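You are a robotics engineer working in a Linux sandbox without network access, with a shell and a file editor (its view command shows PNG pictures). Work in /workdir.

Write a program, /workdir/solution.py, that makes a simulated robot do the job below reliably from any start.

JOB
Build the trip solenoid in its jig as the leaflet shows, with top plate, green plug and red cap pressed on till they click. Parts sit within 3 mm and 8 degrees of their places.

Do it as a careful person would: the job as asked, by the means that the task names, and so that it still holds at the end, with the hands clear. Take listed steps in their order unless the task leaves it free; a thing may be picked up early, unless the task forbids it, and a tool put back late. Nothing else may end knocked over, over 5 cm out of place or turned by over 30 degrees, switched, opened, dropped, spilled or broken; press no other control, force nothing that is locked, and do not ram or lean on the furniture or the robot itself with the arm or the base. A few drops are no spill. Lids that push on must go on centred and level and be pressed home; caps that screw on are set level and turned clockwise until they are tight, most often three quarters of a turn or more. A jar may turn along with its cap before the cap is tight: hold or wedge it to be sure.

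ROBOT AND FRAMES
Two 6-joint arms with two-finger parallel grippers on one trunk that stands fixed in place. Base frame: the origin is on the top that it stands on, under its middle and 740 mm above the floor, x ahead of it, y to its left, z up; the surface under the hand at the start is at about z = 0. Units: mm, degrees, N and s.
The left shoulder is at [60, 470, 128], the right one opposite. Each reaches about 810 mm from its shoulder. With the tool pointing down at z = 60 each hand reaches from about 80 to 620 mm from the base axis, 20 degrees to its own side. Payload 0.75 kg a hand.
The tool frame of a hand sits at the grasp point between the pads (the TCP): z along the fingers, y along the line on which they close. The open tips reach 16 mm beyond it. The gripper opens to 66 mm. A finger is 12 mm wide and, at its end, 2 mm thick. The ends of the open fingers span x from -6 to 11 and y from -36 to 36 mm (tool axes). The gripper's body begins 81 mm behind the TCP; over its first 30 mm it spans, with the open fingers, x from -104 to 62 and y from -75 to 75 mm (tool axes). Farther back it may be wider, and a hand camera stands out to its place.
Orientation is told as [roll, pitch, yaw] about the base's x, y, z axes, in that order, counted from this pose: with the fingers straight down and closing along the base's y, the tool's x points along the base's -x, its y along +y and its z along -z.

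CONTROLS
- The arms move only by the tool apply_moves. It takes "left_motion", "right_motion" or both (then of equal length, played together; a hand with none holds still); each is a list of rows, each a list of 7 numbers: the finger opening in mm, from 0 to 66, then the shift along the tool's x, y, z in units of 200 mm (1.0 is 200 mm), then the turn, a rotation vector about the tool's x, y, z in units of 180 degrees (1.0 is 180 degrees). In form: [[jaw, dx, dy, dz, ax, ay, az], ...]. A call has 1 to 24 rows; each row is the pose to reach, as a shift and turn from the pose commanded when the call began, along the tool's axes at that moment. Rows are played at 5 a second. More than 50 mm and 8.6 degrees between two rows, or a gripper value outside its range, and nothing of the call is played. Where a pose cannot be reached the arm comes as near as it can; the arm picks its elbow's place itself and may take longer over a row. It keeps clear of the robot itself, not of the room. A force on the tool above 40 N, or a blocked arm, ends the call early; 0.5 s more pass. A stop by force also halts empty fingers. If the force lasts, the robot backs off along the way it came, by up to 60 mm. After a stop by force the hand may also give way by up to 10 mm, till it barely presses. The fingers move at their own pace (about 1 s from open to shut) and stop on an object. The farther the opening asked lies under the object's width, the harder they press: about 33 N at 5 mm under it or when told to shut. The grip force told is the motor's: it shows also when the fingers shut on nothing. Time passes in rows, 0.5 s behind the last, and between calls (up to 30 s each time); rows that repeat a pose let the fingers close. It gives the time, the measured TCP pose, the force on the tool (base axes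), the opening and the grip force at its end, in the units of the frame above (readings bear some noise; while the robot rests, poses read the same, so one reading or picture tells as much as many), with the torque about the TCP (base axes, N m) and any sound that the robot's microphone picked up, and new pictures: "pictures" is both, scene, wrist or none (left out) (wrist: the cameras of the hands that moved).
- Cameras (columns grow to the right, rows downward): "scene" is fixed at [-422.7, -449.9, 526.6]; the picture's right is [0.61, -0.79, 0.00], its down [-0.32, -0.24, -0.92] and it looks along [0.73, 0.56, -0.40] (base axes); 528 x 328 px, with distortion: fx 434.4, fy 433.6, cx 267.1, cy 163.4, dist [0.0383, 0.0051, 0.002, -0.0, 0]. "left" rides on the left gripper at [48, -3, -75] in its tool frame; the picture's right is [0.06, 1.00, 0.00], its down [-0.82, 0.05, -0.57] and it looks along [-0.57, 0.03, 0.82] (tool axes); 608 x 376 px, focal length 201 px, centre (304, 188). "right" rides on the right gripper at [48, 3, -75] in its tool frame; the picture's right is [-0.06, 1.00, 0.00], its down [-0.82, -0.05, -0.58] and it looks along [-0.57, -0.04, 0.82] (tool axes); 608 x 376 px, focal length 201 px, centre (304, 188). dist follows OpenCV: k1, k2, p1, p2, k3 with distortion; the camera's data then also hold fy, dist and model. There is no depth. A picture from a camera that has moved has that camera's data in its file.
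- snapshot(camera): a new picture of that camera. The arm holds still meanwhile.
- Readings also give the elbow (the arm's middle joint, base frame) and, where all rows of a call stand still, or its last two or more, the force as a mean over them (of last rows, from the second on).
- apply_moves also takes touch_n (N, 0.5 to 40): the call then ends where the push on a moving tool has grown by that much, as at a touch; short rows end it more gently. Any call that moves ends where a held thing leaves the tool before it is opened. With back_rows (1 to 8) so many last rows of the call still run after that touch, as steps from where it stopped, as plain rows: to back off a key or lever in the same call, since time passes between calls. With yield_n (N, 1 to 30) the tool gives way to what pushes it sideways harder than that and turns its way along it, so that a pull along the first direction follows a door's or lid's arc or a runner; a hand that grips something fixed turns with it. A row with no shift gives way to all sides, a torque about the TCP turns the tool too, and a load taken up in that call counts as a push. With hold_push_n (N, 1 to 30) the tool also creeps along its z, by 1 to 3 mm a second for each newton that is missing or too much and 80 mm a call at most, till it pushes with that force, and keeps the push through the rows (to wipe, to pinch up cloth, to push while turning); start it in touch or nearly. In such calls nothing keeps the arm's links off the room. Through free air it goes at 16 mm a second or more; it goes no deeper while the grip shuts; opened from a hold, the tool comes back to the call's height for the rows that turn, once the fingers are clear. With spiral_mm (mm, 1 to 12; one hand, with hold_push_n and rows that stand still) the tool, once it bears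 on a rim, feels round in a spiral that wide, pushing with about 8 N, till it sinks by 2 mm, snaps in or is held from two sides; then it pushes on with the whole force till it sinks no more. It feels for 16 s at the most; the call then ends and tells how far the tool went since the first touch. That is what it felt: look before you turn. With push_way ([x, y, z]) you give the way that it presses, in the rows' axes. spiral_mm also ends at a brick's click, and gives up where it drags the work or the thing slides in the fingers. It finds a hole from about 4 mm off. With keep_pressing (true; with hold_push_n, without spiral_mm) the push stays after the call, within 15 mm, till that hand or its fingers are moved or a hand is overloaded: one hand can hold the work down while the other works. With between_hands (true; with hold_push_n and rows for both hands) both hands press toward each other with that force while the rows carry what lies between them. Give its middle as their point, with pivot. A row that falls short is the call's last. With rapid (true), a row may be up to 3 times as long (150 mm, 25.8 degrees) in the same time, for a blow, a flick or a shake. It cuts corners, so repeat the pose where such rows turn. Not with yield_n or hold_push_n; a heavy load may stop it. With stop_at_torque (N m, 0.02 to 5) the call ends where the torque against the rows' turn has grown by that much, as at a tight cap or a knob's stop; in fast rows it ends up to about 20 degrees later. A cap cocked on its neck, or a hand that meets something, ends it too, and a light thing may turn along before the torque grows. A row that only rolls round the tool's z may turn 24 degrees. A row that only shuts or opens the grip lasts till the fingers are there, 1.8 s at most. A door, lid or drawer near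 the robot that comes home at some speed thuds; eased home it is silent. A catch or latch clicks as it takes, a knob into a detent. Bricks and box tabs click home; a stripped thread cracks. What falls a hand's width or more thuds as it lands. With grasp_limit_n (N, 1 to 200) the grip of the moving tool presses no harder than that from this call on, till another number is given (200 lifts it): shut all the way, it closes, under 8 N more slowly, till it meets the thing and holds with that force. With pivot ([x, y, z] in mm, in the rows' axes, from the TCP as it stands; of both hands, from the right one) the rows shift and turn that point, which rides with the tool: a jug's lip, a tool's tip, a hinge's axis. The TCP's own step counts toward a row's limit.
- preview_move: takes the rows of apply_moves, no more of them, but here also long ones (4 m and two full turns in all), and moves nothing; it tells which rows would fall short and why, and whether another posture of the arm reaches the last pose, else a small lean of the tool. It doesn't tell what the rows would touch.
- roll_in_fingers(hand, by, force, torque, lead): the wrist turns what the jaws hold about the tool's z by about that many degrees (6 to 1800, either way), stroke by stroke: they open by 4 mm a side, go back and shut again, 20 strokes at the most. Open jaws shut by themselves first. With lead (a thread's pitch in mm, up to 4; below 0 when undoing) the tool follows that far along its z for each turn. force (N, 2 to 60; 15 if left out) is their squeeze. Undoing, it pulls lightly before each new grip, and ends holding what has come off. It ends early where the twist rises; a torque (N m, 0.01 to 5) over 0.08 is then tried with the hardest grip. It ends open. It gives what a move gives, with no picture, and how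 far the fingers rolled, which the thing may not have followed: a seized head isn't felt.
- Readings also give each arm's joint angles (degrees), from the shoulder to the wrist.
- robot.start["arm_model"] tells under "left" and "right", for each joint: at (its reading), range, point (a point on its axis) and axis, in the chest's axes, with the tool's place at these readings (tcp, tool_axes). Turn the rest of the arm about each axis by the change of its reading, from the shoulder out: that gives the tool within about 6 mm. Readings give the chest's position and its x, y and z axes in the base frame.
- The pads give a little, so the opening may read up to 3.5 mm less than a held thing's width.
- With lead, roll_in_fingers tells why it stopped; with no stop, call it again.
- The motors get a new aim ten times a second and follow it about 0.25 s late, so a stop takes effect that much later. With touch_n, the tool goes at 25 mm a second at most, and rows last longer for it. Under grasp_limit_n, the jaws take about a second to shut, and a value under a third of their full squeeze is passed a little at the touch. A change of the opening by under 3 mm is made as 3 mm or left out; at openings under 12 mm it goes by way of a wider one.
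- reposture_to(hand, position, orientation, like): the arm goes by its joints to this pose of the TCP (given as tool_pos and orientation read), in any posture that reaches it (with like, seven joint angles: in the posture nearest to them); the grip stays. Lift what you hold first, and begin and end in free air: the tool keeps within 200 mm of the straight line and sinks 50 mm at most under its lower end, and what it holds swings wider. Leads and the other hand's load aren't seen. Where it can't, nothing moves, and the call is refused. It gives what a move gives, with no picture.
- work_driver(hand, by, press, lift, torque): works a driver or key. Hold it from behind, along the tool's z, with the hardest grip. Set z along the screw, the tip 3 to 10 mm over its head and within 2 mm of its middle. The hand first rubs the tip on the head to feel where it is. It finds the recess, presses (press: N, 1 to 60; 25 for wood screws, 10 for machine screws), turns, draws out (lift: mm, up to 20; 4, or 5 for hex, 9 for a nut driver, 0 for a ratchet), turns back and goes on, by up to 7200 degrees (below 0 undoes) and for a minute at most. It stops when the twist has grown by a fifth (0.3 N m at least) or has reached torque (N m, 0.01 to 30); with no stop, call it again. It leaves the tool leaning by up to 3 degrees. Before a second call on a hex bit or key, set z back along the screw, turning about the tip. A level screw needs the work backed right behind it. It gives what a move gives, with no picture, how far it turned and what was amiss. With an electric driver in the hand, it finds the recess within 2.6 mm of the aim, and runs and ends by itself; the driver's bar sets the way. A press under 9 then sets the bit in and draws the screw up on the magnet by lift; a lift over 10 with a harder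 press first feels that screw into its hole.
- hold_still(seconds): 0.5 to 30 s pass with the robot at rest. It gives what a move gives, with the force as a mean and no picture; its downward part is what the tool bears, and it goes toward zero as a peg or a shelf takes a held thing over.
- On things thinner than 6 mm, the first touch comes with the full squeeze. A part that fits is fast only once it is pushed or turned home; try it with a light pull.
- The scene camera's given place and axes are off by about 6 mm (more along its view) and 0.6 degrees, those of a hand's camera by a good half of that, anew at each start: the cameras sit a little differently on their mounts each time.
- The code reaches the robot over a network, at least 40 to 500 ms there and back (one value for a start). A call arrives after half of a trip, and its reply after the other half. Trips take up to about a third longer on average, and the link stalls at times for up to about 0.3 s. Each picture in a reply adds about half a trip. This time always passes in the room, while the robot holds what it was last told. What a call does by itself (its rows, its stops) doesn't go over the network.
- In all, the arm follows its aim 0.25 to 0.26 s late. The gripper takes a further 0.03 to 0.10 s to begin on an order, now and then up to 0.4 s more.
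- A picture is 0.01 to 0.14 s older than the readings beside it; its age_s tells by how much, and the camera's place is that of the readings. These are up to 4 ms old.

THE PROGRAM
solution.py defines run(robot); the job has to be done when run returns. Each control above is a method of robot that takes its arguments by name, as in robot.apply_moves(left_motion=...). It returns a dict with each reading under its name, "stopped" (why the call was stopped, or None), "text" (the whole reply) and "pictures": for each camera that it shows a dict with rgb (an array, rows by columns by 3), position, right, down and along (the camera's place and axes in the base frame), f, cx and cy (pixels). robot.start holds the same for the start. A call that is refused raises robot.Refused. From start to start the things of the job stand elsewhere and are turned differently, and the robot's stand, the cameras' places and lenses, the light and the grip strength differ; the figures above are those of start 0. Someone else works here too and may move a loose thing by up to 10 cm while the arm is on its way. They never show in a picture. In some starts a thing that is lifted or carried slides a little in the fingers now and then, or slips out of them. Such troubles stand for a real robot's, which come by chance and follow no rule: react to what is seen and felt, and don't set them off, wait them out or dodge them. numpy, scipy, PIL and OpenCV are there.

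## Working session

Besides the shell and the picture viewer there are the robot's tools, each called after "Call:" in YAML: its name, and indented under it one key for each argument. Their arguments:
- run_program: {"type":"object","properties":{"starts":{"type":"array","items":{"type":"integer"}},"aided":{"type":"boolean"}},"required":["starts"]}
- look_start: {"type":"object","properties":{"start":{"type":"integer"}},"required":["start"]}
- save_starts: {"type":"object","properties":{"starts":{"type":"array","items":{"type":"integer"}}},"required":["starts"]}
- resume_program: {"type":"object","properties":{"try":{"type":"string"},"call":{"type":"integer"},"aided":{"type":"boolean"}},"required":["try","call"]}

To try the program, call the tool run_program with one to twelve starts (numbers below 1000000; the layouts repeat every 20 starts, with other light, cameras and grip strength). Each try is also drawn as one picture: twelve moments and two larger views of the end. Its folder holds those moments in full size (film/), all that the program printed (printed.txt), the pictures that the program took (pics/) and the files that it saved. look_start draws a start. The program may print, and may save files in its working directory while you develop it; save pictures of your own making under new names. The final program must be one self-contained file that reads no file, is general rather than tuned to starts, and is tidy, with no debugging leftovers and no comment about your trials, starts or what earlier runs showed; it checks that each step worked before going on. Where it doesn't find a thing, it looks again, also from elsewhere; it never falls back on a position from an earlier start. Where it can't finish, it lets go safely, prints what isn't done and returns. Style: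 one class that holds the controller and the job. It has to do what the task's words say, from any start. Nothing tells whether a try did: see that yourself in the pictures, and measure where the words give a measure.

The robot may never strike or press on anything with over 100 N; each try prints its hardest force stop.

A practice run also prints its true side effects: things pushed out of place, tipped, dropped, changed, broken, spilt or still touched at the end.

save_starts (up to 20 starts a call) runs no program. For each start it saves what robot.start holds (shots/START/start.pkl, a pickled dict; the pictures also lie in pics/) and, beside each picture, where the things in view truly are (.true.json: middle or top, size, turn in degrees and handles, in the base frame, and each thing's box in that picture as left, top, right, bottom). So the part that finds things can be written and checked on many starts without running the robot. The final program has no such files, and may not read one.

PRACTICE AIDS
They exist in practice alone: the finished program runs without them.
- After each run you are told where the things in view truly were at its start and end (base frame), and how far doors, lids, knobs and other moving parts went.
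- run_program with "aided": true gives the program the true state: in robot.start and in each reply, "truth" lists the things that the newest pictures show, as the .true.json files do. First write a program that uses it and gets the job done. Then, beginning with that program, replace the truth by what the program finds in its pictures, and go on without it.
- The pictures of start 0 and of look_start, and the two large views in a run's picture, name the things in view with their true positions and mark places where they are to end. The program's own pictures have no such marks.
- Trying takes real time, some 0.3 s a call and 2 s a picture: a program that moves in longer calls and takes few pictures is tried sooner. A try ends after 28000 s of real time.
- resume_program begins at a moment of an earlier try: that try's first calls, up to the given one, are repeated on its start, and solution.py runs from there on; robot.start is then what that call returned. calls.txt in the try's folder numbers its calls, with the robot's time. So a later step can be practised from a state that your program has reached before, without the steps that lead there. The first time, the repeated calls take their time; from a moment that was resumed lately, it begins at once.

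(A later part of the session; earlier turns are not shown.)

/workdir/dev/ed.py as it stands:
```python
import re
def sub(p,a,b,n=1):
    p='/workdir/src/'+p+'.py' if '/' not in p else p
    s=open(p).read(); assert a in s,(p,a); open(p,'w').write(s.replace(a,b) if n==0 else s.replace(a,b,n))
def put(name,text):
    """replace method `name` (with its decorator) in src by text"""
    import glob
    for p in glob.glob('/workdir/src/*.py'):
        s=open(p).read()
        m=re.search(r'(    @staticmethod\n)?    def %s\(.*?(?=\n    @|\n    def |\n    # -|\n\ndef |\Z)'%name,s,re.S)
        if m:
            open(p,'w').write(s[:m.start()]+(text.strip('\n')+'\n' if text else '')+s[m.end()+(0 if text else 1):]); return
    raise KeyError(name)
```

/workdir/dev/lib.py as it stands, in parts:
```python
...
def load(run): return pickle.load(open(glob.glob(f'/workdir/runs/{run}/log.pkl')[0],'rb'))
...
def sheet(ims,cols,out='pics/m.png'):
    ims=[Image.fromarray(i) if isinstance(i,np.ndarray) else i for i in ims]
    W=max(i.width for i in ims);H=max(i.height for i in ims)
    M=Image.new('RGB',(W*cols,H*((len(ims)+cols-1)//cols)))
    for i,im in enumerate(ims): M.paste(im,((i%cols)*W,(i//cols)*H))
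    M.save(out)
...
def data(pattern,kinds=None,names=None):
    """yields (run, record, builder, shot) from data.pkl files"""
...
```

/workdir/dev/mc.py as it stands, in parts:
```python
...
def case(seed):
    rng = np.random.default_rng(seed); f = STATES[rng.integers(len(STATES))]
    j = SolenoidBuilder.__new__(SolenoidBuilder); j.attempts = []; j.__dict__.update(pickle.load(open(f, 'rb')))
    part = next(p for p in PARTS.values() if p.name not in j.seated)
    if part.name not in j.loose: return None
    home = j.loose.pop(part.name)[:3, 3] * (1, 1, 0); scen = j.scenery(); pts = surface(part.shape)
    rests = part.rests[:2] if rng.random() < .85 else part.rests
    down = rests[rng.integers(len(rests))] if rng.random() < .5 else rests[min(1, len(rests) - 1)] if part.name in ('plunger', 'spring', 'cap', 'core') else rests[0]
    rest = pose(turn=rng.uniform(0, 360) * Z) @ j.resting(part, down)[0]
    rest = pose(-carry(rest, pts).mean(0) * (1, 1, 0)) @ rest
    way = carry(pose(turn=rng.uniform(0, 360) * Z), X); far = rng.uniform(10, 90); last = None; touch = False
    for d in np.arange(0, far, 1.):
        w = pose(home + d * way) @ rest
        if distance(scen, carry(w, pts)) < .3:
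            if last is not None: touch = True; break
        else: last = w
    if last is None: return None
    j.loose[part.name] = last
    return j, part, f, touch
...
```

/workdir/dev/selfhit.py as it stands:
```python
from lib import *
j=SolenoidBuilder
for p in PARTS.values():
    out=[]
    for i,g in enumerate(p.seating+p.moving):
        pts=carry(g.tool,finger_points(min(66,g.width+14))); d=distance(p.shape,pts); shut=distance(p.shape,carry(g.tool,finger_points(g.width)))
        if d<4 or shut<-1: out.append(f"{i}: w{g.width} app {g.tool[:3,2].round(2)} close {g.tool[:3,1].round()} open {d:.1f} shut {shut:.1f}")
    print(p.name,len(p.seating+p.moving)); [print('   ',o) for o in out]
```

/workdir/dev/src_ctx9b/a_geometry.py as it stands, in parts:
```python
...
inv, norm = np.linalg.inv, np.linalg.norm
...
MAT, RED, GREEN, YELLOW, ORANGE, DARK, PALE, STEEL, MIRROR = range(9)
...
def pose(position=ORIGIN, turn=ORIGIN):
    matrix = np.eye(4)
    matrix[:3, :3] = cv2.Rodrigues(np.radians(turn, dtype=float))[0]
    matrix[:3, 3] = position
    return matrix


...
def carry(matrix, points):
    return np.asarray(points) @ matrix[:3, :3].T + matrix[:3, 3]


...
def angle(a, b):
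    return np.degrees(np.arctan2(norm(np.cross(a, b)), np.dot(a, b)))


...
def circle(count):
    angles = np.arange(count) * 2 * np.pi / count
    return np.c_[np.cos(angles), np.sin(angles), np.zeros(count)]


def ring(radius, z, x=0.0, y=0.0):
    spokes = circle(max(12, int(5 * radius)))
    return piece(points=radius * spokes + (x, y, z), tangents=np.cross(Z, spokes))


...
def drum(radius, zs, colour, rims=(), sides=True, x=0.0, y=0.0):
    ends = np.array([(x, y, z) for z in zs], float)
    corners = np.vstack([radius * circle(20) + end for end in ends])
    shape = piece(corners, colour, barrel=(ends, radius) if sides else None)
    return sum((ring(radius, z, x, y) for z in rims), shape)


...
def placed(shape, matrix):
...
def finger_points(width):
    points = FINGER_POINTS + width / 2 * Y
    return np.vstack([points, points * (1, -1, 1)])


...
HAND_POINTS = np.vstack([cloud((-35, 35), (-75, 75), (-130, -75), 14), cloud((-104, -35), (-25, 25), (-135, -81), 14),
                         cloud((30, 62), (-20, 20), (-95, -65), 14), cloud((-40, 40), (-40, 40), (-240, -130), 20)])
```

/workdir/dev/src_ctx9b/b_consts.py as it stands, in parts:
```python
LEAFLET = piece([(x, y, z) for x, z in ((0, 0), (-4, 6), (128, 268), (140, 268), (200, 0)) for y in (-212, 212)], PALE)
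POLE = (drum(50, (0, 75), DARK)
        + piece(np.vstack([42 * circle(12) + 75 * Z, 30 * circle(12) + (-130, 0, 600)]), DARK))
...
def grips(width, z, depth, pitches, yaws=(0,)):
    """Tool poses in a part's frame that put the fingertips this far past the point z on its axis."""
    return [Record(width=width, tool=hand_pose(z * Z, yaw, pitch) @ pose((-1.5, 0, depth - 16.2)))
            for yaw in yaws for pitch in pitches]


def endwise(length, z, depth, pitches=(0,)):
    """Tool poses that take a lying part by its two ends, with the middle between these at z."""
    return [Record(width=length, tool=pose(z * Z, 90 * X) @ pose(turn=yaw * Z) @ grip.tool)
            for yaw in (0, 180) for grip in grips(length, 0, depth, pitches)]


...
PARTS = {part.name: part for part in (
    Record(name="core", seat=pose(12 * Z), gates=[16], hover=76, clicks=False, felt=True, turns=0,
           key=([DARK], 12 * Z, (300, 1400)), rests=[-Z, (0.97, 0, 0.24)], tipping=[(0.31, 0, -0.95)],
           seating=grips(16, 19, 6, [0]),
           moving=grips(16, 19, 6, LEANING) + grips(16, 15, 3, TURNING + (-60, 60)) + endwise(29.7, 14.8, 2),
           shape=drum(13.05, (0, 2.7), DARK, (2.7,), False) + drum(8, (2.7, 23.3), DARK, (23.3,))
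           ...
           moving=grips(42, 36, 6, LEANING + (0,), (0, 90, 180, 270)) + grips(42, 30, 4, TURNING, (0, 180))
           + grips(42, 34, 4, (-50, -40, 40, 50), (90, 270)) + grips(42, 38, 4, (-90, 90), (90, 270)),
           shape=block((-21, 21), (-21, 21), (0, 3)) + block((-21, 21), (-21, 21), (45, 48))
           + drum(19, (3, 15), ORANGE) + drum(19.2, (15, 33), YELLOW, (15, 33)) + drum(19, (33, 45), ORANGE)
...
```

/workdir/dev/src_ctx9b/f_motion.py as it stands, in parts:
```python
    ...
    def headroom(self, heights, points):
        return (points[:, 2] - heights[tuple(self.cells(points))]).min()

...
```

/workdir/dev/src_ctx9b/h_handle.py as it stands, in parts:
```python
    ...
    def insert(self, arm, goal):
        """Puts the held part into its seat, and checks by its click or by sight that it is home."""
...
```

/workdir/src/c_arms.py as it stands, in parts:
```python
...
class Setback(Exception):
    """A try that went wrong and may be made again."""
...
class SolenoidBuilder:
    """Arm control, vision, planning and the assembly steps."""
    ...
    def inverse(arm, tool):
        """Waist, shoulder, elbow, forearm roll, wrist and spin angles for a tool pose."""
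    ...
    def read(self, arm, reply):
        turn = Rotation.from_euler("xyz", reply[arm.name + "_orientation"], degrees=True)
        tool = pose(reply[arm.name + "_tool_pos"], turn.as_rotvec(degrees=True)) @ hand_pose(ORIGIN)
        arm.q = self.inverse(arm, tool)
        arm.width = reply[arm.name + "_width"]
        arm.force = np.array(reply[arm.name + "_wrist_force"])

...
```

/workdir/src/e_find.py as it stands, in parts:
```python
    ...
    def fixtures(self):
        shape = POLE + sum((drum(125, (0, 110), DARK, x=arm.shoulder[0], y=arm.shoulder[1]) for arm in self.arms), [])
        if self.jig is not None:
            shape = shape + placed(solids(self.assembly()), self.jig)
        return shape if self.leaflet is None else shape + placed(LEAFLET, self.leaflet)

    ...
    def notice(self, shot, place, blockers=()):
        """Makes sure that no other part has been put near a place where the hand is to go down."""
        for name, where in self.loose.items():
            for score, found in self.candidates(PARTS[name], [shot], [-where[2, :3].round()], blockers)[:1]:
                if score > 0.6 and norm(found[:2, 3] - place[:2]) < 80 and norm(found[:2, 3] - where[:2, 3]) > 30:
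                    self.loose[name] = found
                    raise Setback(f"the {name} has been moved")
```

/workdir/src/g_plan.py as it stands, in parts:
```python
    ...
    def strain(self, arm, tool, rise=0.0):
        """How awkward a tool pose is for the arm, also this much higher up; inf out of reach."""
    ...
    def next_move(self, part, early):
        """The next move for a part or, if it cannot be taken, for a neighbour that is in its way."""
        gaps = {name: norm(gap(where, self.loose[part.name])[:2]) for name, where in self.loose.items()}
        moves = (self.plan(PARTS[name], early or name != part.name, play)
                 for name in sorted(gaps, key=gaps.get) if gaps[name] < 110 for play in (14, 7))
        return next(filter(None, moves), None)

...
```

```bash
cd /workdir && python - <<'E'
import sys; sys.path.insert(0,'dev')
from ed import *
sub('e_find','''                    self.loose[name] = found
                    raise Setback(f"the {name} has been moved")''','''                    self.lost[name] = found
                    del self.loose[name]
                    raise Setback(f"the {name} seems to have been moved")''')
E
cat > dev/noplan.py <<'E'
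from lib import *
def state(run,n):
    ds=[d for d in pickle.load(open(f'runs/{run}/data.pkl','rb'))[0] if d['kind'] in ('examine','askew') and d['n']<=n and d['pose'] is not None]; d=ds[-1]
    st=sorted((int(f.split('_')[-1][:-4]),f) for f in glob.glob(f'runs/{run}/state_*.pkl')); f=[f for k,f in st if k<=n][-1]
    j=SolenoidBuilder.__new__(SolenoidBuilder); j.attempts=[]; j.__dict__.update(pickle.load(open(f,'rb')))
    j.loose=dict(d['loose']); j.loose[d['name']]=d['pose']; j.seated={k:PARTS[k].seat for k in d['seated']}
    return j,PARTS[d['name']]
def explain(j,part):
    print(part.name,j.loose[part.name][:3].round(2).tolist(),'jig',j.jig[:2,3],'leaflet',j.leaflet[:2,3]); print({k:v[:2,3].round().tolist() for k,v in j.loose.items()})
    relief=j.relief([part.name]); grips=part.seating+part.moving; where=j.loose[part.name]
    for turn in np.arange(0,360,360/(part.turns or 24)):
        for i,g in enumerate(grips):
            tool=where@pose(turn=turn*Z)@g.tool
            if tool[2,2]<-.58 and abs(tool[2,1])<.25:
                tips,hand=carry(tool,finger_points(g.width+7)),carry(tool,HAND_POINTS)
                print('  ',i,turn,f'w{g.width} tilt {angle(tool[:3,2],-Z):.0f} tips {j.headroom(relief.tight,tips):.1f} hand {j.headroom(relief.fair,hand):.1f}',[round(float(j.strain(a,tool,40)),1) for a in j.arms],[j.inverse(a,tool).round().astype(int).tolist() for a in j.arms if norm(a.shoulder-tool[:3,3])<520])
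if __name__=='__main__':
    j,part=state(sys.argv[1],int(sys.argv[2])); explain(j,part)
    for k in range(6):
        m=j.next_move(part,False); print(' plan',m and (m.part.name,m.arm.name,m.key,m.play,round(m.cost,1),m.goal[:3,3],m.goal[:3,2],m.seats))
        if not m or m.seats: break
        j.loose[m.part.name]=m.goal
E
cd dev && python noplan.py 043_start404 200
```

```text
coil [[0.99, -0.0, 0.16, 199.36], [-0.16, 0.0, 0.99, 320.07], [-0.0, -1.0, 0.0, 21.01]] jig [246.94  49.58] leaflet [372. 100.]
{'plate': [194.0, -123.0], 'plug': [234.0, 145.0], 'plunger': [285.0, -103.0], 'cap': [330.0, -28.0], 'coil': [199.0, 320.0]}
   34 0.0 w42 tilt 40 tips -71.4 hand -45.6 [0.2, inf] [[7, 1, 146, -48, 57, -39]]
   35 0.0 w42 tilt 50 tips -80.3 hand -60.9 [0.2, inf] [[15, 10, 146, -52, 63, -25]]
   40 0.0 w42 tilt 50 tips -74.8 hand -58.6 [1.6, inf] [[14, 9, 146, -52, 63, 154]]
   41 0.0 w42 tilt 40 tips -68.1 hand -43.7 [0.7, inf] [[6, 0, 146, -48, 57, 140]]
   42 0.0 w42 tilt 0 tips -37.2 hand -1.8 [0.3, inf] [[-37, -8, 139, 0, 49, -118]]
   45 0.0 w42 tilt 0 tips -29.2 hand -1.8 [0.1, inf] [[-38, -8, 139, 0, 49, 61]]
 plan None
```

```bash
cd /workdir && cat > dev/basefit.py <<'E'
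from lib import *
ims=[]
def draw(im,cam,shape,col,sc):
    R=np.array([cam[k] for k in ('right','down','along')]); 
    for it in shape:
        P=(it.points-cam['position'])@R.T
        if not len(P): continue
        for u,v in (P[:,:2]/P[:,2:]*cam['f']+(cam['cx'],cam['cy']))[P[:,2]>0]*sc: cv2.circle(im,(int(u),int(v)),1,col,-1)
for s in sys.argv[1:]:
    st=pickle.load(open(f'shots/{s}/start.pkl','rb')); cam=st['pictures']['scene']; sc=2.4
    im=cv2.resize((255*(cam['rgb']/255.)**.55).astype('u1'),None,fx=sc,fy=sc,interpolation=cv2.INTER_CUBIC)
    for y in (470,-470):
        draw(im,cam,ring(125,0,60,y)[:1],(255,0,0),sc); draw(im,cam,ring(110,20,60,y),(255,255,0),sc); draw(im,cam,ring(70,20,60,y)+ring(70,80,60,y),(0,255,0),sc)
    draw(im,cam,ring(50,0)+ring(50,75),(255,0,0),sc)
    ims.append(im[300:])
sheet(ims,1)
E
cd dev; python basefit.py 0 4
```

```text
(no output)
```

View /workdir/pics/m.png

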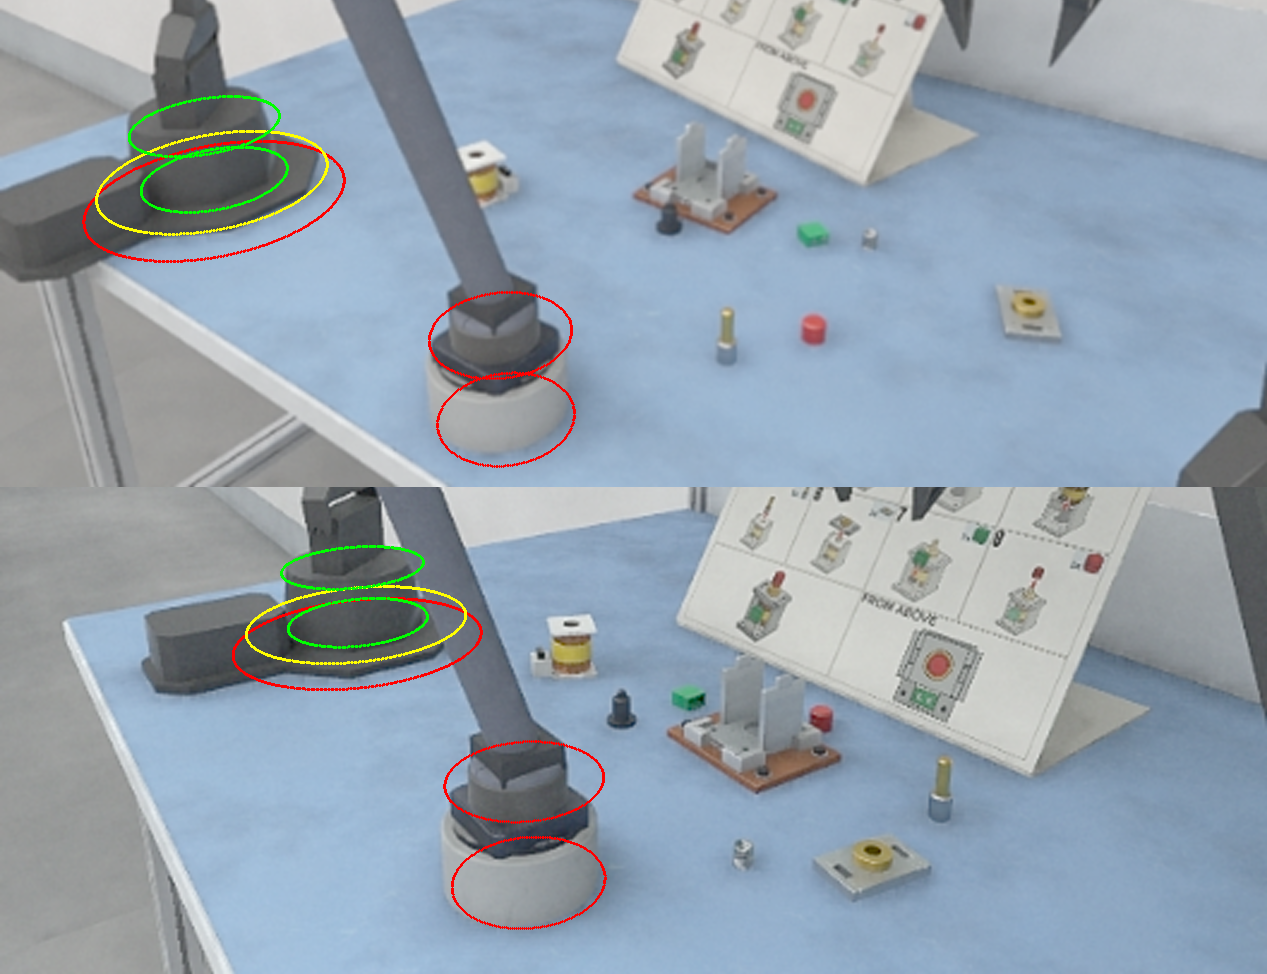

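```bash
cd /workdir && python - <<'E'
import sys; sys.path.insert(0,'dev')
from ed import *
sub('a_geometry','''POLE = (''','''ARM_FOOT = drum(122, (0, 20), DARK) + drum(82, (20, 110), DARK)
POLE = (''')
sub('e_find','''sum((drum(125, (0, 110), DARK, x=arm.shoulder[0], y=arm.shoulder[1]) for arm in self.arms), [])''','''sum((placed(ARM_FOOT, pose(arm.shoulder * (1, 1, 0))) for arm in self.arms), [])''')
sub('b_consts','''+ grips(42, 38, 4, (-90, 90), (90, 270)),''','''+ grips(42, 38, 4, (-90, 90), (90, 270))
           + endwise(48, 24, -6, range(0, 360, 30)),''')
s=open('dev/mc.py').read()
s=s.replace("rests = part.rests[:2] if rng.random() < .85 else part.rests","rests = part.rests[:2] if rng.random() < .85 and part.name != 'coil' else part.rests")
s=s.replace("down = rests[rng.integers(len(rests))] if rng.random() < .5 else","down = rests[rng.integers(len(rests))] if rng.random() < .5 or part.name == 'coil' else")
open('dev/mc.py','w').write(s)
E
cd dev; python selfhit.py | sed -n '/coil/,/plunger/p'; python noplan.py 043_start404 200 | grep plan; cd ..; export OMP_NUM_THREADS=1 OPENBLAS_NUM_THREADS=1; time P=2 python dev/mc.py "range(300)"
```

```text
coil 46
plunger 15
 plan None
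5 spring False True ['plunger10', 'NONE'] [465.0, -55.0, 7.0] 0.0 1
39 plunger False True ['NONE'] [402.0, 8.0, 8.0] 0.0 0
44 spring False True ['plunger10', 'NONE'] [465.0, -22.0, 0.0] 1.0 1
79 core False False ['NONE'] [396.0, 151.0, 13.0] -0.2 0
158 spring False True ['plunger10', 'plunger10', 'plunger10', 'plunger10', 'plunger10', 'plunger10', 'plunger10', 'plunger10'] [360.0, 172.0, 7.0] 0.0 5
218 plunger False False ['NONE'] [334.0, -75.0, 8.0] 0.0 0
268 spring False True ['coil42', 'NONE'] [468.0, -70.0, 7.0] 0.0 1
273 plug False True ['NONE'] [221.0, 126.0, 6.0] 0.0 0
285 plunger False False ['NONE'] [60.0, 24.0, 8.0] 0.0 0
298 cases 9 fail; touching 35 6 moves 2.14 cpu 1.5
[5, 39, 44, 79, 158, 218, 268, 273, 285]Traceback (most recent call last):
  File "<stdin>", line 3, in <module>
  File "/workdir/dev/ed.py", line 4, in sub
    s=open(p).read(); assert a in s,(p,a); open(p,'w').write(s.replace(a,b) if n==0 else s.replace(a,b,n))
                             ^^^^^^
AssertionError: ('/workdir/src/a_geometry.py', 'POLE = (')

real	4m34.539s
user	8m3.053s
sys	0m9.739s
```

```bash
cd /workdir; ls; ls dev; grep -n "POLE" src/*.py; grep -n "drum(125" src/*.py; grep -n "endwise" src/*.py; wc -l src/*.py
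```

```text
__pycache__
dev
pics
runs
shots
solution.py
src
start0
aims.pkl
an2.py
an2b.py
an3.py
an4.py
an5.py
an6.py
askew.py
ba0.py
base.py
basefit.py
body1.py
body2.py
body3.py
body4.py
body5.py
body6.py
body_drop.py
body_edge.py
body_lost.py
body_slip.py
body_thumb.py
build.sh
cams0.pkl
crops.py
e1.py
e2.py
e3.py
e4.py
ed.py
edge0.py
final.sh
fing0.pkl
fitfinger.py
fitfinger2.py
fitjig.py
fitparts.py
g1.py
injig.py
injig2.py
jigpar.pkl
jigposes.pkl
k1.py
k2.py
k3.py
kin.py
lib.py
mc.pkl
mc.py
mc0.pkl
mc1.py
mc2.py
mk_surv.py
mont.py
noplan.py
ov.py
p1.py
p2.py
plugcue.pkl
plugcue.py
plugcue2.py
q1.py
q10.py
q11.py
q12.py
q2.py
q3.py
q4.py
q5.py
q6.py
q7.py
q8.py
q9.py
r1.py
r2.py
r3.py
r4.py
r5.py
rec.py
refine.py
s1.py
s2.py
selfhit.py
show_layouts.py
src_ctx3
src_ctx4
src_ctx5
src_ctx6
src_ctx7
src_ctx8a
src_ctx9a
src_ctx9b
sum.sh
surv.pkl
t1.py
tail.py
tr.sh
v1.py
v2.py
v3.py
v4.py
v5.py
v6.py
v7.py
src/b_consts.py:2:POLE = (drum(50, (0, 75), DARK)
src/e_find.py:44:        shape = POLE + sum((drum(125, (0, 110), DARK, x=arm.shoulder[0], y=arm.shoulder[1]) for arm in self.arms), [])
src/e_find.py:44:        shape = POLE + sum((drum(125, (0, 110), DARK, x=arm.shoulder[0], y=arm.shoulder[1]) for arm in self.arms), [])
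src/b_consts.py:30:def endwise(length, z, depth, pitches=(0,)):
src/b_consts.py:53:           moving=grips(16, 19, 6, LEANING) + grips(16, 15, 3, TURNING + (-60, 60)) + endwise(29.7, 14.8, 2),
src/b_consts.py:59:           moving=grips(14, 10, 4, LEANING) + grips(14, 9, 2, TURNING) + endwise(15.8, 7.9, 2),
src/b_consts.py:73:           moving=grips(10, 40, 8, LEANING) + grips(16, 14, 3, TURNING) + endwise(48.2, 24.1, 3),
src/b_consts.py:88:           + endwise(22, 11, 2, (50, 70, 90, 110, 130)),
src/b_consts.py:93:           moving=grips(20, 11, 4, LEANING) + grips(20, 9, 2, TURNING) + endwise(18.3, 9.1, 4),
  239 src/a_geometry.py
  119 src/b_consts.py
  182 src/c_arms.py
  268 src/d_vision.py
  252 src/e_find.py
  104 src/f_motion.py
  127 src/g_plan.py
  252 src/h_handle.py
  130 src/i_job.py
    4 src/j_run.py
 1677 total
```

```bash
cd /workdir; cat src/a_geometry.py src/b_consts.py
```

```text
"""Builds the trip solenoid in its jig, guided by the two hand cameras.

Units are millimetres and degrees. A pose is a 4 x 4 matrix, a twist is a shift followed by a
rotation vector, and a shape is a list of convex pieces and of edges.
"""
import itertools
from contextlib import suppress
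from types import SimpleNamespace as Record

import cv2
import numpy as np
from scipy.optimize import least_squares
from scipy.spatial import ConvexHull
from scipy.spatial.transform import Rotation

inv, norm = np.linalg.inv, np.linalg.norm
X, Y, Z = np.eye(3)
ORIGIN = np.zeros(3)
MAT, RED, GREEN, YELLOW, ORANGE, DARK, PALE, STEEL, MIRROR = range(9)
HIDDEN = 7


# ---------------------------------------------------------------------------------- poses

def pose(position=ORIGIN, turn=ORIGIN):
    matrix = np.eye(4)
    matrix[:3, :3] = cv2.Rodrigues(np.radians(turn, dtype=float))[0]
    matrix[:3, 3] = position
    return matrix


def turn_of(matrix):
    return np.degrees(cv2.Rodrigues(matrix[:3, :3])[0].ravel())


def carry(matrix, points):
    return np.asarray(points) @ matrix[:3, :3].T + matrix[:3, 3]


def nudged(matrix, twist, pivot):
    return pose(pivot + twist[:3], twist[3:]) @ pose(-pivot) @ matrix


def gap(start, goal, point=ORIGIN):
    """The twist from one pose to another, taken at a point that rides with them."""
    return np.r_[carry(goal, point) - carry(start, point), turn_of(goal @ inv(start))]


def angle(a, b):
    return np.degrees(np.arctan2(norm(np.cross(a, b)), np.dot(a, b)))


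def swing(a, b):
    """The least rotation that takes direction a to direction b."""
    axis = np.cross(a, b)
    return pose(turn=angle(a, b) * (axis / norm(axis) if norm(axis) > 1e-9 else Y))


def grid(x, y, z, step):
    """Points this far apart that fill a box of these half sizes."""
    axes = [np.arange(-int(half / step), int(half / step) + 1) * float(step) for half in (x, y, z)]
    return np.array(list(itertools.product(*axes)))


def cloud(xs, ys, zs, step):
    """Points at most this far apart that fill a box, its faces included."""
    axes = [np.linspace(low, high, int(np.ceil((high - low) / step)) + 1) for low, high in (xs, ys, zs)]
    return np.array(list(itertools.product(*axes)))


def hand_pose(position, yaw=0.0, pitch=0.0):
    return pose(position, yaw * Z) @ pose(turn=(180 + pitch) * Y)


# --------------------------------------------------------------------------------- shapes

def piece(corners=None, colour=None, points=(), tangents=(), barrel=None):
    planes = None
    if corners is not None:
        corners = np.array(corners, float)
        planes = np.unique(ConvexHull(corners).equations.round(6), axis=0)
    return [Record(corners=corners, planes=planes, colour=colour, barrel=barrel,
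                   points=np.reshape(points, (-1, 3)), tangents=np.reshape(tangents, (-1, 3)))]


def stroke(start, end):
    length = norm(np.subtract(end, start))
    points = np.linspace(start, end, max(3, round(length / 1.5 + 0.6)))[1:-1]
    return points, np.tile(np.subtract(end, start) / length, (len(points), 1))


def lines(*corners):
    points, tangents = zip(*map(stroke, corners, corners[1:]))
    return piece(points=np.vstack(points), tangents=np.vstack(tangents))


def circle(count):
    angles = np.arange(count) * 2 * np.pi / count
    return np.c_[np.cos(angles), np.sin(angles), np.zeros(count)]


def ring(radius, z, x=0.0, y=0.0):
    spokes = circle(max(12, int(5 * radius)))
    return piece(points=radius * spokes + (x, y, z), tangents=np.cross(Z, spokes))


def oblong(xs, ys, z):
    return lines(*[(xs[i], ys[k], z) for i, k in ((0, 0), (0, 1), (1, 1), (1, 0), (0, 0))])


def block(xs, ys, zs, colour=PALE, outline=True):
    corners = np.array(list(itertools.product(xs, ys, zs)), float)
    edges = [stroke(a, b) for a, b in itertools.combinations(corners, 2) if (a != b).sum() == 1]
    return piece(corners, colour, *(map(np.vstack, zip(*edges)) if outline else ()))


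def drum(radius, zs, colour, rims=(), sides=True, x=0.0, y=0.0):
    ends = np.array([(x, y, z) for z in zs], float)
    corners = np.vstack([radius * circle(20) + end for end in ends])
    shape = piece(corners, colour, barrel=(ends, radius) if sides else None)
    return sum((ring(radius, z, x, y) for z in rims), shape)


def tube(bore, radius, zs, colour):
    shape, spokes = piece(barrel=(np.outer(zs, Z), radius)), circle(10)
    for sides in zip(spokes, np.roll(spokes, 1, axis=0)):
        shape += piece([r * side + z * Z for r in (1.03 * bore, radius) for side in sides for z in (0, zs[1])], colour)
    return sum((ring(r, z) for r in (bore, radius) for z in zs), shape)


def placed(shape, matrix):
    back, moved = inv(matrix), []
    for item in shape:
        solid = item.planes is not None
        moved.append(Record(
            corners=carry(matrix, item.corners) if solid else None,
            planes=item.planes @ back if solid else None, colour=item.colour,
            barrel=item.barrel and (carry(matrix, item.barrel[0]), item.barrel[1]),
            points=carry(matrix, item.points), tangents=item.tangents @ matrix[:3, :3].T))
    return moved


def solids(shape):
    return [item for item in shape if item.planes is not None]


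def corners_of(shape):
    return np.vstack([item.corners for item in solids(shape)])


def edges_of(shape, viewpoint):
    """Points and tangents along a shape's edges, with the outlines of its round sides."""
    edges = [(item.points, item.tangents) for item in shape]
    for ends, radius in (item.barrel for item in shape if item.barrel):
        axis = (ends[1] - ends[0]) / norm(ends[1] - ends[0])
        across = np.cross(axis, viewpoint - ends[0])
        cosine = radius / max(norm(across), radius)
        across /= norm(across) + 1e-9
        for side in (1, -1):
            spoke = cosine * np.cross(across, axis) + side * np.sqrt(1 - cosine ** 2) * across
            edges.append(stroke(*(ends + radius * spoke)))
    return map(np.vstack, zip(*edges))


def first_hit(shape, viewpoint, rays, shrink=0.0):
    """How far along each ray the shape is met, in ray lengths, and its colour there."""
    depth, colour = np.full(len(rays), np.inf), np.full(len(rays), MAT)
    for item in solids(shape):
        slope = item.planes[:, :3] @ rays.T + 1e-12
        reach = -(item.planes @ np.r_[viewpoint, 1] + shrink)[:, None] / slope
        enter = np.where(slope < 0, reach, 0).max(0)
        hit = (enter < np.where(slope > 0, reach, np.inf).min(0)) & (enter < depth)
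        depth[hit], colour[hit] = enter[hit], item.colour
    return depth, colour


def distance(shape, points):
    """A lower bound on the distance of the nearest point from the shape."""
    return min(((item.planes[:, :3] @ points.T + item.planes[:, 3:]).max(0).min()
                for item in solids(shape)), default=np.inf)


def base_shape():
    """The jig's base. Its origin is on the table under the solenoid's axis."""
    shape = block((-53.3, 36.2), (-57, 57), (-0.6, 8), ORANGE)
    for side in (1, -1):
        for xs in ((-51.1, -27.5), (9, 33.9)):
            shape += block(xs, (28.5 * side, 36.5 * side), (8, 19.2))
        for xs in ((-51.1, -43.5), (26.45, 33.9)):
            shape += block(xs, (13.3 * side, 28.5 * side), (8, 19.2))
        for x in (-39.15, 20.8):
            shape += ring(5.7, 9, x, 48 * side)
            shape += drum(4.8, (9, 13), DARK, sides=False, x=x, y=48 * side)
    return shape


def yoke_shape():
    """The yoke as it lies in the jig, with its lip at -x."""
    shape = (block((-41.7, 21), (-27, 27), (8.3, 16), outline=False)
             + block((21.3, 25.45), (-21.7, 21.7), (16, 22)) + ring(13.2, 16))
    for z in (8.3, 16):
        shape += lines((-21, -27, z), (-41.7, -27, z), (-41.7, 27, z), (-21, 27, z))
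    for side in (1, -1):
        wall = (21.7 * side, 27 * side)
        shape += block((-20.9, 20.9), wall, (16, 63.3)) + block((-7, 7), wall, (62, 70.9))
        shape += ring(2.25, 16, -32.85, 20 * side)
    return shape


def finger_shape():
    """The finger at +y of the tool frame when the hand is shut."""
    hull = [(x, y, 16.4) for x in (-2.6, 7.2) for y in (-0.2, 2.6)]
    hull += [(-25.6, 6, -46.6), (19, 5, -38.6), (17.2, 23, -28.3), (-20, 23, -28.3),
             (-28, 8, -70), (21, 8, -70), (-28, 48, -70), (21, 48, -62)]
    return (piece(hull, DARK)
            + lines((3.2, 0.02, 16.15), (-2.16, 0.06, 16.26), (-25.01, 6.43, -46.59))
            + lines((7.8, 2.3, 15.3), (16.56, 21.57, -28.32))
            + lines((5.64, 6.25, -38.68), (13.3, 7.28, -47.07))
            + lines((10.99, 8.09, -55.13), (-2.02, 7.79, -55.22)))


def fingers(width):
    shape = placed(FINGER, pose(width / 2 * Y))
    return shape + placed(shape, np.diag([1.0, -1, 1, 1]))


def finger_points(width):
    points = FINGER_POINTS + width / 2 * Y
    return np.vstack([points, points * (1, -1, 1)])


BASE, YOKE = base_shape(), yoke_shape()
JIG = BASE + YOKE
FINGER = finger_shape()
FINGER_POINTS = np.vstack([
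    cloud((-2.6 - 0.365 * up, 7.2 + 0.21 * up), (0, 2.6 + 0.46 * up), (16.4 - up, 16.4 - up), 3 + up / 8)
    for up in range(0, 86, 4)])
HAND_POINTS = np.vstack([cloud((-35, 35), (-75, 75), (-130, -75), 14), cloud((-104, -35), (-25, 25), (-135, -81), 14),
                         cloud((30, 62), (-20, 20), (-95, -65), 14), cloud((-40, 40), (-40, 40), (-240, -130), 20)])
LEAFLET = piece([(x, y, z) for x, z in ((0, 0), (-4, 6), (128, 268), (140, 268), (200, 0)) for y in (-212, 212)], PALE)
POLE = (drum(50, (0, 75), DARK)
        + piece(np.vstack([42 * circle(12) + 75 * Z, 30 * circle(12) + (-130, 0, 600)]), DARK))


def spot(radius, z, colour, y=0.0):
    """A round hole or mark in a face."""
    return drum(radius, (z - 0.05, z + 0.05), colour, (z,), False, y=y)


def patch(xs, ys, z, colour=DARK):
    """An oblong hole in a face."""
    return block(xs, ys, (z - 0.05, z + 0.05), colour, False) + oblong(xs, ys, z)


def plug_shape():
    foot, top = (np.array([(1, 1, 1), (1, -1, 1), (-1, -1, 1), (-1, 1, 1), (1, 1, 1)]) * corner
                 for corner in ((6.5, 11, 0), (5.85, 10.9, 21.8)))
    shape = piece(np.vstack([foot, top]), GREEN) + lines(*foot) + lines(*top)
    shape += patch((-3.9, 3.9), (-8.5, 8.5), 0, GREEN)
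    return sum((*map(lines, foot[1:], top[1:]), spot(2.95, 22, MIRROR, -5), spot(2.95, 22, MIRROR, 5)), shape)


def grips(width, z, depth, pitches, yaws=(0,)):
    """Tool poses in a part's frame that put the fingertips this far past the point z on its axis."""
    return [Record(width=width, tool=hand_pose(z * Z, yaw, pitch) @ pose((-1.5, 0, depth - 16.2)))
            for yaw in yaws for pitch in pitches]


def endwise(length, z, depth, pitches=(0,)):
    """Tool poses that take a lying part by its two ends, with the middle between these at z."""
    return [Record(width=length, tool=pose(z * Z, 90 * X) @ pose(turn=yaw * Z) @ grip.tool)
            for yaw in (0, 180) for grip in grips(length, 0, depth, pitches)]


LEANING = (-20, 20)
TURNING = (-140, -130, -90, -50, -40, 40, 50, 90, 130, 140)

# The parts in the leaflet's order. A part's frame has the jig's axes when the part is seated, and
# its origin in the middle of its foot.
#   key: colours, place in the part and area of the patch that it is found by
#   turns: how many turns about its axis leave it alike (0: round)
#   rests: which of its directions can point down on the table, the usual one first
#   tipping: directions that it may be set down on, since it then falls onto its foot
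#   gates: heights in the jig at which its foot has to find an opening
#   hover: height in the jig at which it is brought over its seat
#   clicks, felt: whether it has a catch, and whether its height in the hand is checked by touch
#   seating, moving: the grips for putting it in, and further ones for moving and turning it
PARTS = {part.name: part for part in (
    Record(name="core", seat=pose(12 * Z), gates=[16], hover=76, clicks=False, felt=True, turns=0,
           key=([DARK], 12 * Z, (300, 1400)), rests=[-Z, (0.97, 0, 0.24)], tipping=[(0.31, 0, -0.95)],
           seating=grips(16, 19, 6, [0]),
           moving=grips(16, 19, 6, LEANING) + grips(16, 15, 3, TURNING + (-60, 60)) + endwise(29.7, 14.8, 2),
           shape=drum(13.05, (0, 2.7), DARK, (2.7,), False) + drum(8, (2.7, 23.3), DARK, (23.3,))
           + drum(4, (23.3, 29.7), DARK, (29.7,))),
    Record(name="spring", seat=pose(35.6 * Z), gates=[41.8], hover=76, clicks=False, felt=True, turns=0,
           key=([DARK, PALE], 8 * Z, (50, 520)), rests=[-Z, X], tipping=[],
           seating=grips(14, 10, 4, [0]),
           moving=grips(14, 10, 4, LEANING) + grips(14, 9, 2, TURNING) + endwise(15.8, 7.9, 2),
           shape=tube(4.85, 6.8, (1.15, 14.7), STEEL)),
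    Record(name="coil", seat=pose(16 * Z), gates=[73, 52, 36], hover=82, clicks=False, felt=False, turns=1,
           key=([YELLOW, ORANGE, RED], 30 * Z, (100, 2200)), rests=[-Z, X, Y, -Y, Z, (-0.93, 0, 0.37)], tipping=[],
           seating=grips(42, 34, 6, [0], (-90, 90)),
           moving=grips(42, 36, 6, LEANING + (0,), (0, 90, 180, 270)) + grips(42, 30, 4, TURNING, (0, 180))
           + grips(42, 34, 4, (-50, -40, 40, 50), (90, 270)) + grips(42, 38, 4, (-90, 90), (90, 270)),
           shape=block((-21, 21), (-21, 21), (0, 3)) + block((-21, 21), (-21, 21), (45, 48))
           + drum(19, (3, 15), ORANGE) + drum(19.2, (15, 33), YELLOW, (15, 33)) + drum(19, (33, 45), ORANGE)
           + spot(8.4, 48, ORANGE) + spot(8.4, 0, ORANGE)
           + block((-38.8, -21), (-11.9, 11.9), (0, 16.2)) + block((-33.8, -26.8), (-7.9, 7.9), (16.2, 22.5), DARK)),
    Record(name="plunger", seat=pose(52 * Z), gates=[64], hover=80, clicks=False, felt=True, turns=0,
           key=([YELLOW], 35 * Z, (40, 600)), rests=[-Z, X], tipping=[],
           seating=grips(10, 40, 8, [0]),
           moving=grips(10, 40, 8, LEANING) + grips(16, 14, 3, TURNING) + endwise(48.2, 24.1, 3),
           shape=drum(7.75, (0, 18.8), MIRROR, (1, 18.8)) + drum(4.9, (18.8, 46.5), YELLOW, (46.5,))
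           + drum(3.85, (46.5, 48.2), YELLOW, (48.2,), False)),
    Record(name="plate", seat=pose(65 * Z), gates=[100, 92, 73], hover=109, clicks=True, felt=False, turns=2,
           key=([YELLOW], 14 * Z, (200, 1000)), rests=[-Z, Z], tipping=[(0, 0.98, -0.2)],
           seating=grips(25.6, 13, 3.5, [0], range(0, 180, 30)),
           moving=grips(25.6, 13, 2.5, LEANING, range(0, 180, 30)) + grips(42, 4, 5, (-130, 130, 180), [90]),
           shape=block((-21, 21), (-33, 33), (0, 8), outline=False) + drum(12.7, (8, 16.2), YELLOW, (8, 16.2))
           + oblong((-21, 21), (-33, 33), 8) + oblong((-20.4, 20.4), (-32.4, 32.4), 0)
           + spot(5.5, 16.2, DARK) + spot(5.5, 0, DARK)
           + sum((patch((-7.5, 7.5), ys, z) for ys in ((-27.6, -21.4), (21.4, 27.6)) for z in (0, 8)), [])),
    Record(name="plug", seat=pose((-30.4, 0, 32)), gates=[39.8], hover=52, clicks=True, felt=True, turns=2,
           key=([GREEN], 11 * Z, (200, 1200)), rests=[X, -Z, Z, Y], tipping=[],
           seating=grips(22, 14, 4, [-25]),
           moving=grips(22, 13, 2, TURNING + LEANING + (0, 70, -70, 110, -110)) + grips(12.5, 12, 1, TURNING, [90])
           + endwise(22, 11, 2, (50, 70, 90, 110, 130)),
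           shape=plug_shape()),
    Record(name="cap", seat=pose(90 * Z), gates=[100], hover=109, clicks=True, felt=True, turns=0,
           key=([RED], 10 * Z, (180, 900)), rests=[-Z, X, Z], tipping=[],
           seating=grips(20, 11, 4, [0]),
           moving=grips(20, 11, 4, LEANING) + grips(20, 9, 2, TURNING) + endwise(18.3, 9.1, 4),
           shape=drum(9.9, (0, 15.4), RED, (0.4, 15.4)) + drum(8.1, (15.4, 18.3), RED, (18.3,), False)
           + spot(5.4, 0, DARK)))}

FREE_TOPS = ("plug", "cap")  # the parts that fingertips can press on from above
OPEN = 66.0
PADS = np.array([2.0, 0, 12])
PECKS = [0.45 * np.sqrt(k) * np.array([np.cos(2.4 * k), np.sin(2.4 * k), 0]) for k in (0, *range(26))]
SLANTS = [carry(pose(turn=137.5 * k * Z), (np.sqrt(1 - z * z), 0, z)) for k, z in enumerate(np.arange(-0.98, 1, 0.04))]
JOINT_RANGE = np.array([[-170, -90, 22, -150, 10, -170], [170, 79, 163, 150, 123, 170]])
FRICTION = np.array([0.1, 1.1, 0.27, 0.08, 0.1, 0.12])  # degrees of lead at which a joint moves
SCATTER = np.array([0.06, 0.14, 0.14, 0.09, 0.17, 0.08])  # degrees by which it misses its mark
STIFFNESS = np.array([2.7, 3.8, 4.0, 0.9, 1.1, 0.22])  # N m for each further degree
MAP_ORIGIN, MAP_SIZE = np.array([300, 900]), np.array([1200, 1800])

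MAT_TONE = np.array([0.645, 0.73, 0.805], "f4")
# Rows: the colour that a surface has. Columns: the class that its pixels may be given.
RESEMBLANCE = np.array([
    [1.0, 0.0, 0.0, 0.0, 0.0, 0.1, 0.3, 0.0],
    [0.0, 1.0, 0.0, 0.0, 0.4, 0.2, 0.1, 0.0],
    [0.0, 0.0, 1.0, 0.1, 0.0, 0.3, 0.0, 0.0],
    [0.0, 0.0, 0.2, 1.0, 0.6, 0.3, 0.3, 0.0],
    [0.0, 0.9, 0.0, 0.6, 1.0, 0.8, 0.2, 0.0],
    [0.1, 0.3, 0.3, 0.1, 0.1, 1.0, 0.2, 0.0],
    [0.3, 0.0, 0.0, 0.3, 0.2, 0.3, 1.0, 0.0],
    [0.1, 0.0, 0.0, 0.1, 0.1, 0.9, 1.0, 0.0],
    [0.8, 0.0, 0.0, 0.2, 0.1, 0.8, 1.0, 0.0]], "f4")
```

```bash
cd /workdir; cat dev/ed.py; sed -n 1,130p src/e_find.py
```

```text
import re
def sub(p,a,b,n=1):
    p='/workdir/src/'+p+'.py' if '/' not in p else p
    s=open(p).read(); assert a in s,(p,a); open(p,'w').write(s.replace(a,b) if n==0 else s.replace(a,b,n))
def put(name,text):
    """replace method `name` (with its decorator) in src by text"""
    import glob
    for p in glob.glob('/workdir/src/*.py'):
        s=open(p).read()
        m=re.search(r'(    @staticmethod\n)?    def %s\(.*?(?=\n    @|\n    def |\n    # -|\n\ndef |\Z)'%name,s,re.S)
        if m:
            open(p,'w').write(s[:m.start()]+(text.strip('\n')+'\n' if text else '')+s[m.end()+(0 if text else 1):]); return
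    raise KeyError(name)

    # ---------------------------------------------------------------------- finding things

    def find_jig(self, shots):
        """Finds the jig by its orange plate, and calibrates the arm that took these shots on it."""
        seeds = [(place, shot) for shot in shots
                 for place, area in self.blobs(self.view(shot), [ORANGE], 8, 31) if area > 2000]
        guesses = []
        for place, shot in seeds:
            guess = pose(place * (1, 1, 0))
            score, shift, _ = self.likeness(self.view(shot), placed(JIG, guess), 48)
            guesses.append((score, pose(shift) @ guess, shot))
        for _, guess, first in sorted(guesses, key=lambda item: -item[0])[:4]:
            if self.sight_jig(first, guess=guess, slack=5) is not None:
                break
        else:
            return False
        self.jig = guess if self.jig is None else self.jig
        self.calibrate_joints()
        for shot in sorted(shots, key=lambda other: abs(other.q - first.q).sum())[1:]:
            if self.likeness(self.view(shot), placed(JIG, self.jig), 18)[0] > 0.5:
                if self.sight_jig(shot, slack=2) is not None:
                    self.calibrate_joints()
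        return True

    def find_leaflet(self, shots):
        """Finds the leaflet's foot as the oblong where the mat is never seen."""
        cells = grid(300, 600, 0, 4) + 500 * X
        seen = np.array([self.labels_at(view, self.project(view, cells)) for view in map(self.view, shots)])
        free = np.where((seen == MAT).any(0), 1, np.where((seen == PALE).any(0), -1, 0))
        free = free.reshape(151, 301).astype("f4")
        best = (0.0, None)
        for yaw in range(-36, 37, 2):
            x, y, _ = carry(pose(turn=-yaw * Z), grid(200, 260, 0, 4)).T
            inner = (x > 0) & (x < 70) & (abs(y) < 210)
            outer = (x > -24) & (x < 70) & (abs(y) < 250) & ~inner
            kernel = outer / outer.sum() - inner / inner.sum()
            scores = cv2.filter2D(free, -1, kernel.reshape(101, 131), borderType=cv2.BORDER_CONSTANT)
            if scores.max() > best[0]:
                best = (scores.max(), pose(cells[scores.argmax()], yaw * Z))
        self.leaflet = best[1] if best[0] > 1 else None

    def fixtures(self):
        shape = POLE + sum((drum(125, (0, 110), DARK, x=arm.shoulder[0], y=arm.shoulder[1]) for arm in self.arms), [])
        if self.jig is not None:
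            shape = shape + placed(solids(self.assembly()), self.jig)
        return shape if self.leaflet is None else shape + placed(LEAFLET, self.leaflet)

    def scenery(self, *but):
        """All that is known to stand on the table."""
        return sum((placed(solids(PARTS[name].shape), where) for name, where in self.loose.items() if name not in but),
                   self.fixtures())

    @staticmethod
    def resting(part, down, step=15):
        """The poses at the origin in which a part rests with this direction of its own down."""
        turn = swing(down, -Z)
        turn[2, 3] = -carry(turn, corners_of(part.shape))[:, 2].min()
        span = 360 if abs(down[2]) < 1 else 360 / part.turns if part.turns else 1
        return [pose(turn=yaw * Z) @ turn for yaw in np.arange(0, span, step)]

    def guesses(self, part, view, place, rests):
        """The ways in which a part may rest so as to show its patch at this place, the likeliest first."""
        eye, found, size = view.camera[:3, 3], [], np.sqrt(part.key[2][1])
        for start in (start for down in rests for start in self.resting(part, down)):
            mark = carry(start, part.key[1])
            guess = pose(eye + (place - eye) * (mark[2] - eye[2]) / (place[2] - eye[2]) - mark) @ start
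            for slack in (0.4 * size, 0.12 * size):
                score, shift, _ = self.likeness(view, placed(solids(part.shape), guess), slack)
                guess = pose(shift) @ guess
            found.append((score, guess))
        return sorted(found, key=lambda item: -item[0])

    def patches(self, part, view):
        """The places of the patches that have the colour and size of this part's."""
        colours, key, (least, most) = part.key
        return [place for place, area in self.blobs(view, colours, min(key[2], 20), 3)
                if least < area < most and -40 < place[0] < 680 and distance(view.blockers, place[None]) > 3]

    def candidates(self, part, shots, rests, blockers=()):
        """Where the part may lie, as (score, pose), the likeliest first."""
        blockers = [*self.scenery(part.name), *blockers]
        views = [self.view(shot, blockers) for shot in shots]
        seeds = [(place, view) for view in views for place in self.patches(part, view)]
        found, tried = [], []
        for place, view in sorted(seeds, key=lambda seed: norm(seed[0] - seed[1].camera[:3, 3])):
            if sum(norm(place - other) < 20 for other in tried) < 2:
                tried.append(place)
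                score, guess = self.guesses(part, view, place, rests)[0]
                shape = placed(solids(part.shape), guess)
                feet = np.array([(*item.corners.mean(0)[:2], 4) for item in shape])
                if score > 0.35 and distance(blockers, feet) > 4:
                    scores, _, shown = zip(*(self.likeness(other, shape, 12) for other in views))
                    found.append((np.dot(scores, shown) / (sum(shown) + 30), guess))
        return sorted(found, key=lambda item: -item[0])

    def track(self, part, shot, guess, slack, level=None):
        """Fits a loose part near where it is thought to be, with a score from its colours and edges.

        Level is the height at which it is known to rest, if that is not the guess's.
        """
        view = self.view(shot, self.scenery(part.name))
        if slack > 2:
            guess = pose(self.likeness(view, placed(solids(part.shape), guess), slack)[1]) @ guess
        middle = carry(guess, corners_of(part.shape).mean(0))
        plain = part.turns == 0 and abs(guess[2, 2]) > 0.99
        turns = [0] if plain else np.linspace(-1.2, 1.2, 9) * slack
        _, start = self.search([view], part.shape, [nudged(guess, np.r_[ORIGIN, turn * Z], middle) for turn in turns],
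                               grid(1, 1, 0, 1 / 6) * min(slack, 3))
        prior = start if level is None else pose((level - start[2, 3]) * Z) @ start
        found = self.fit([view], part.shape, start, (4, 4, 2, 0.15, 0.15, 0.01 if plain else 4), middle, prior)
        found.score = self.likeness(view, placed(solids(part.shape), found.pose), 0.5)[0] * found.support
        return found

    def check_turn(self, part, shot, where):
        """Makes sure that a standing part does not match better when it is turned about its axis."""
        view = self.view(shot, self.scenery(part.name))
        turned = [where @ pose(turn=turn * Z) for turn in range(0, 360 // part.turns, 30)]
        scores = [self.likeness(view, placed(solids(part.shape), other), 1.5)[0] for other in turned]
        if max(scores) > scores[0] + 0.08:
            self.loose[part.name], self.subject = turned[np.argmax(scores)], None
            raise Setback(f"the {part.name} is turned otherwise")

    def screws_show(self, view, where):
        """Whether the plug's screws are seen where this pose has them, as spots that are not green."""
        points = [1.5 * circle(24) + (0, y, 22.3) for y in (-5, 5)] + [4 * circle(24) + 11 * Z]
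        pixels = self.project(view, carry(where, points)).astype("f4")
        green = np.log(cv2.remap(self.tones(view.shot), pixels, None, cv2.INTER_LINEAR) + 0.02) @ (-0.5, 1, -0.5)
        return (angle(view.camera[:3, 3] - carry(where, 22 * Z), where[:3, 2]) < 77
                and green[:2].mean(1).max() < 0.6 * np.percentile(green[2], 70))
```

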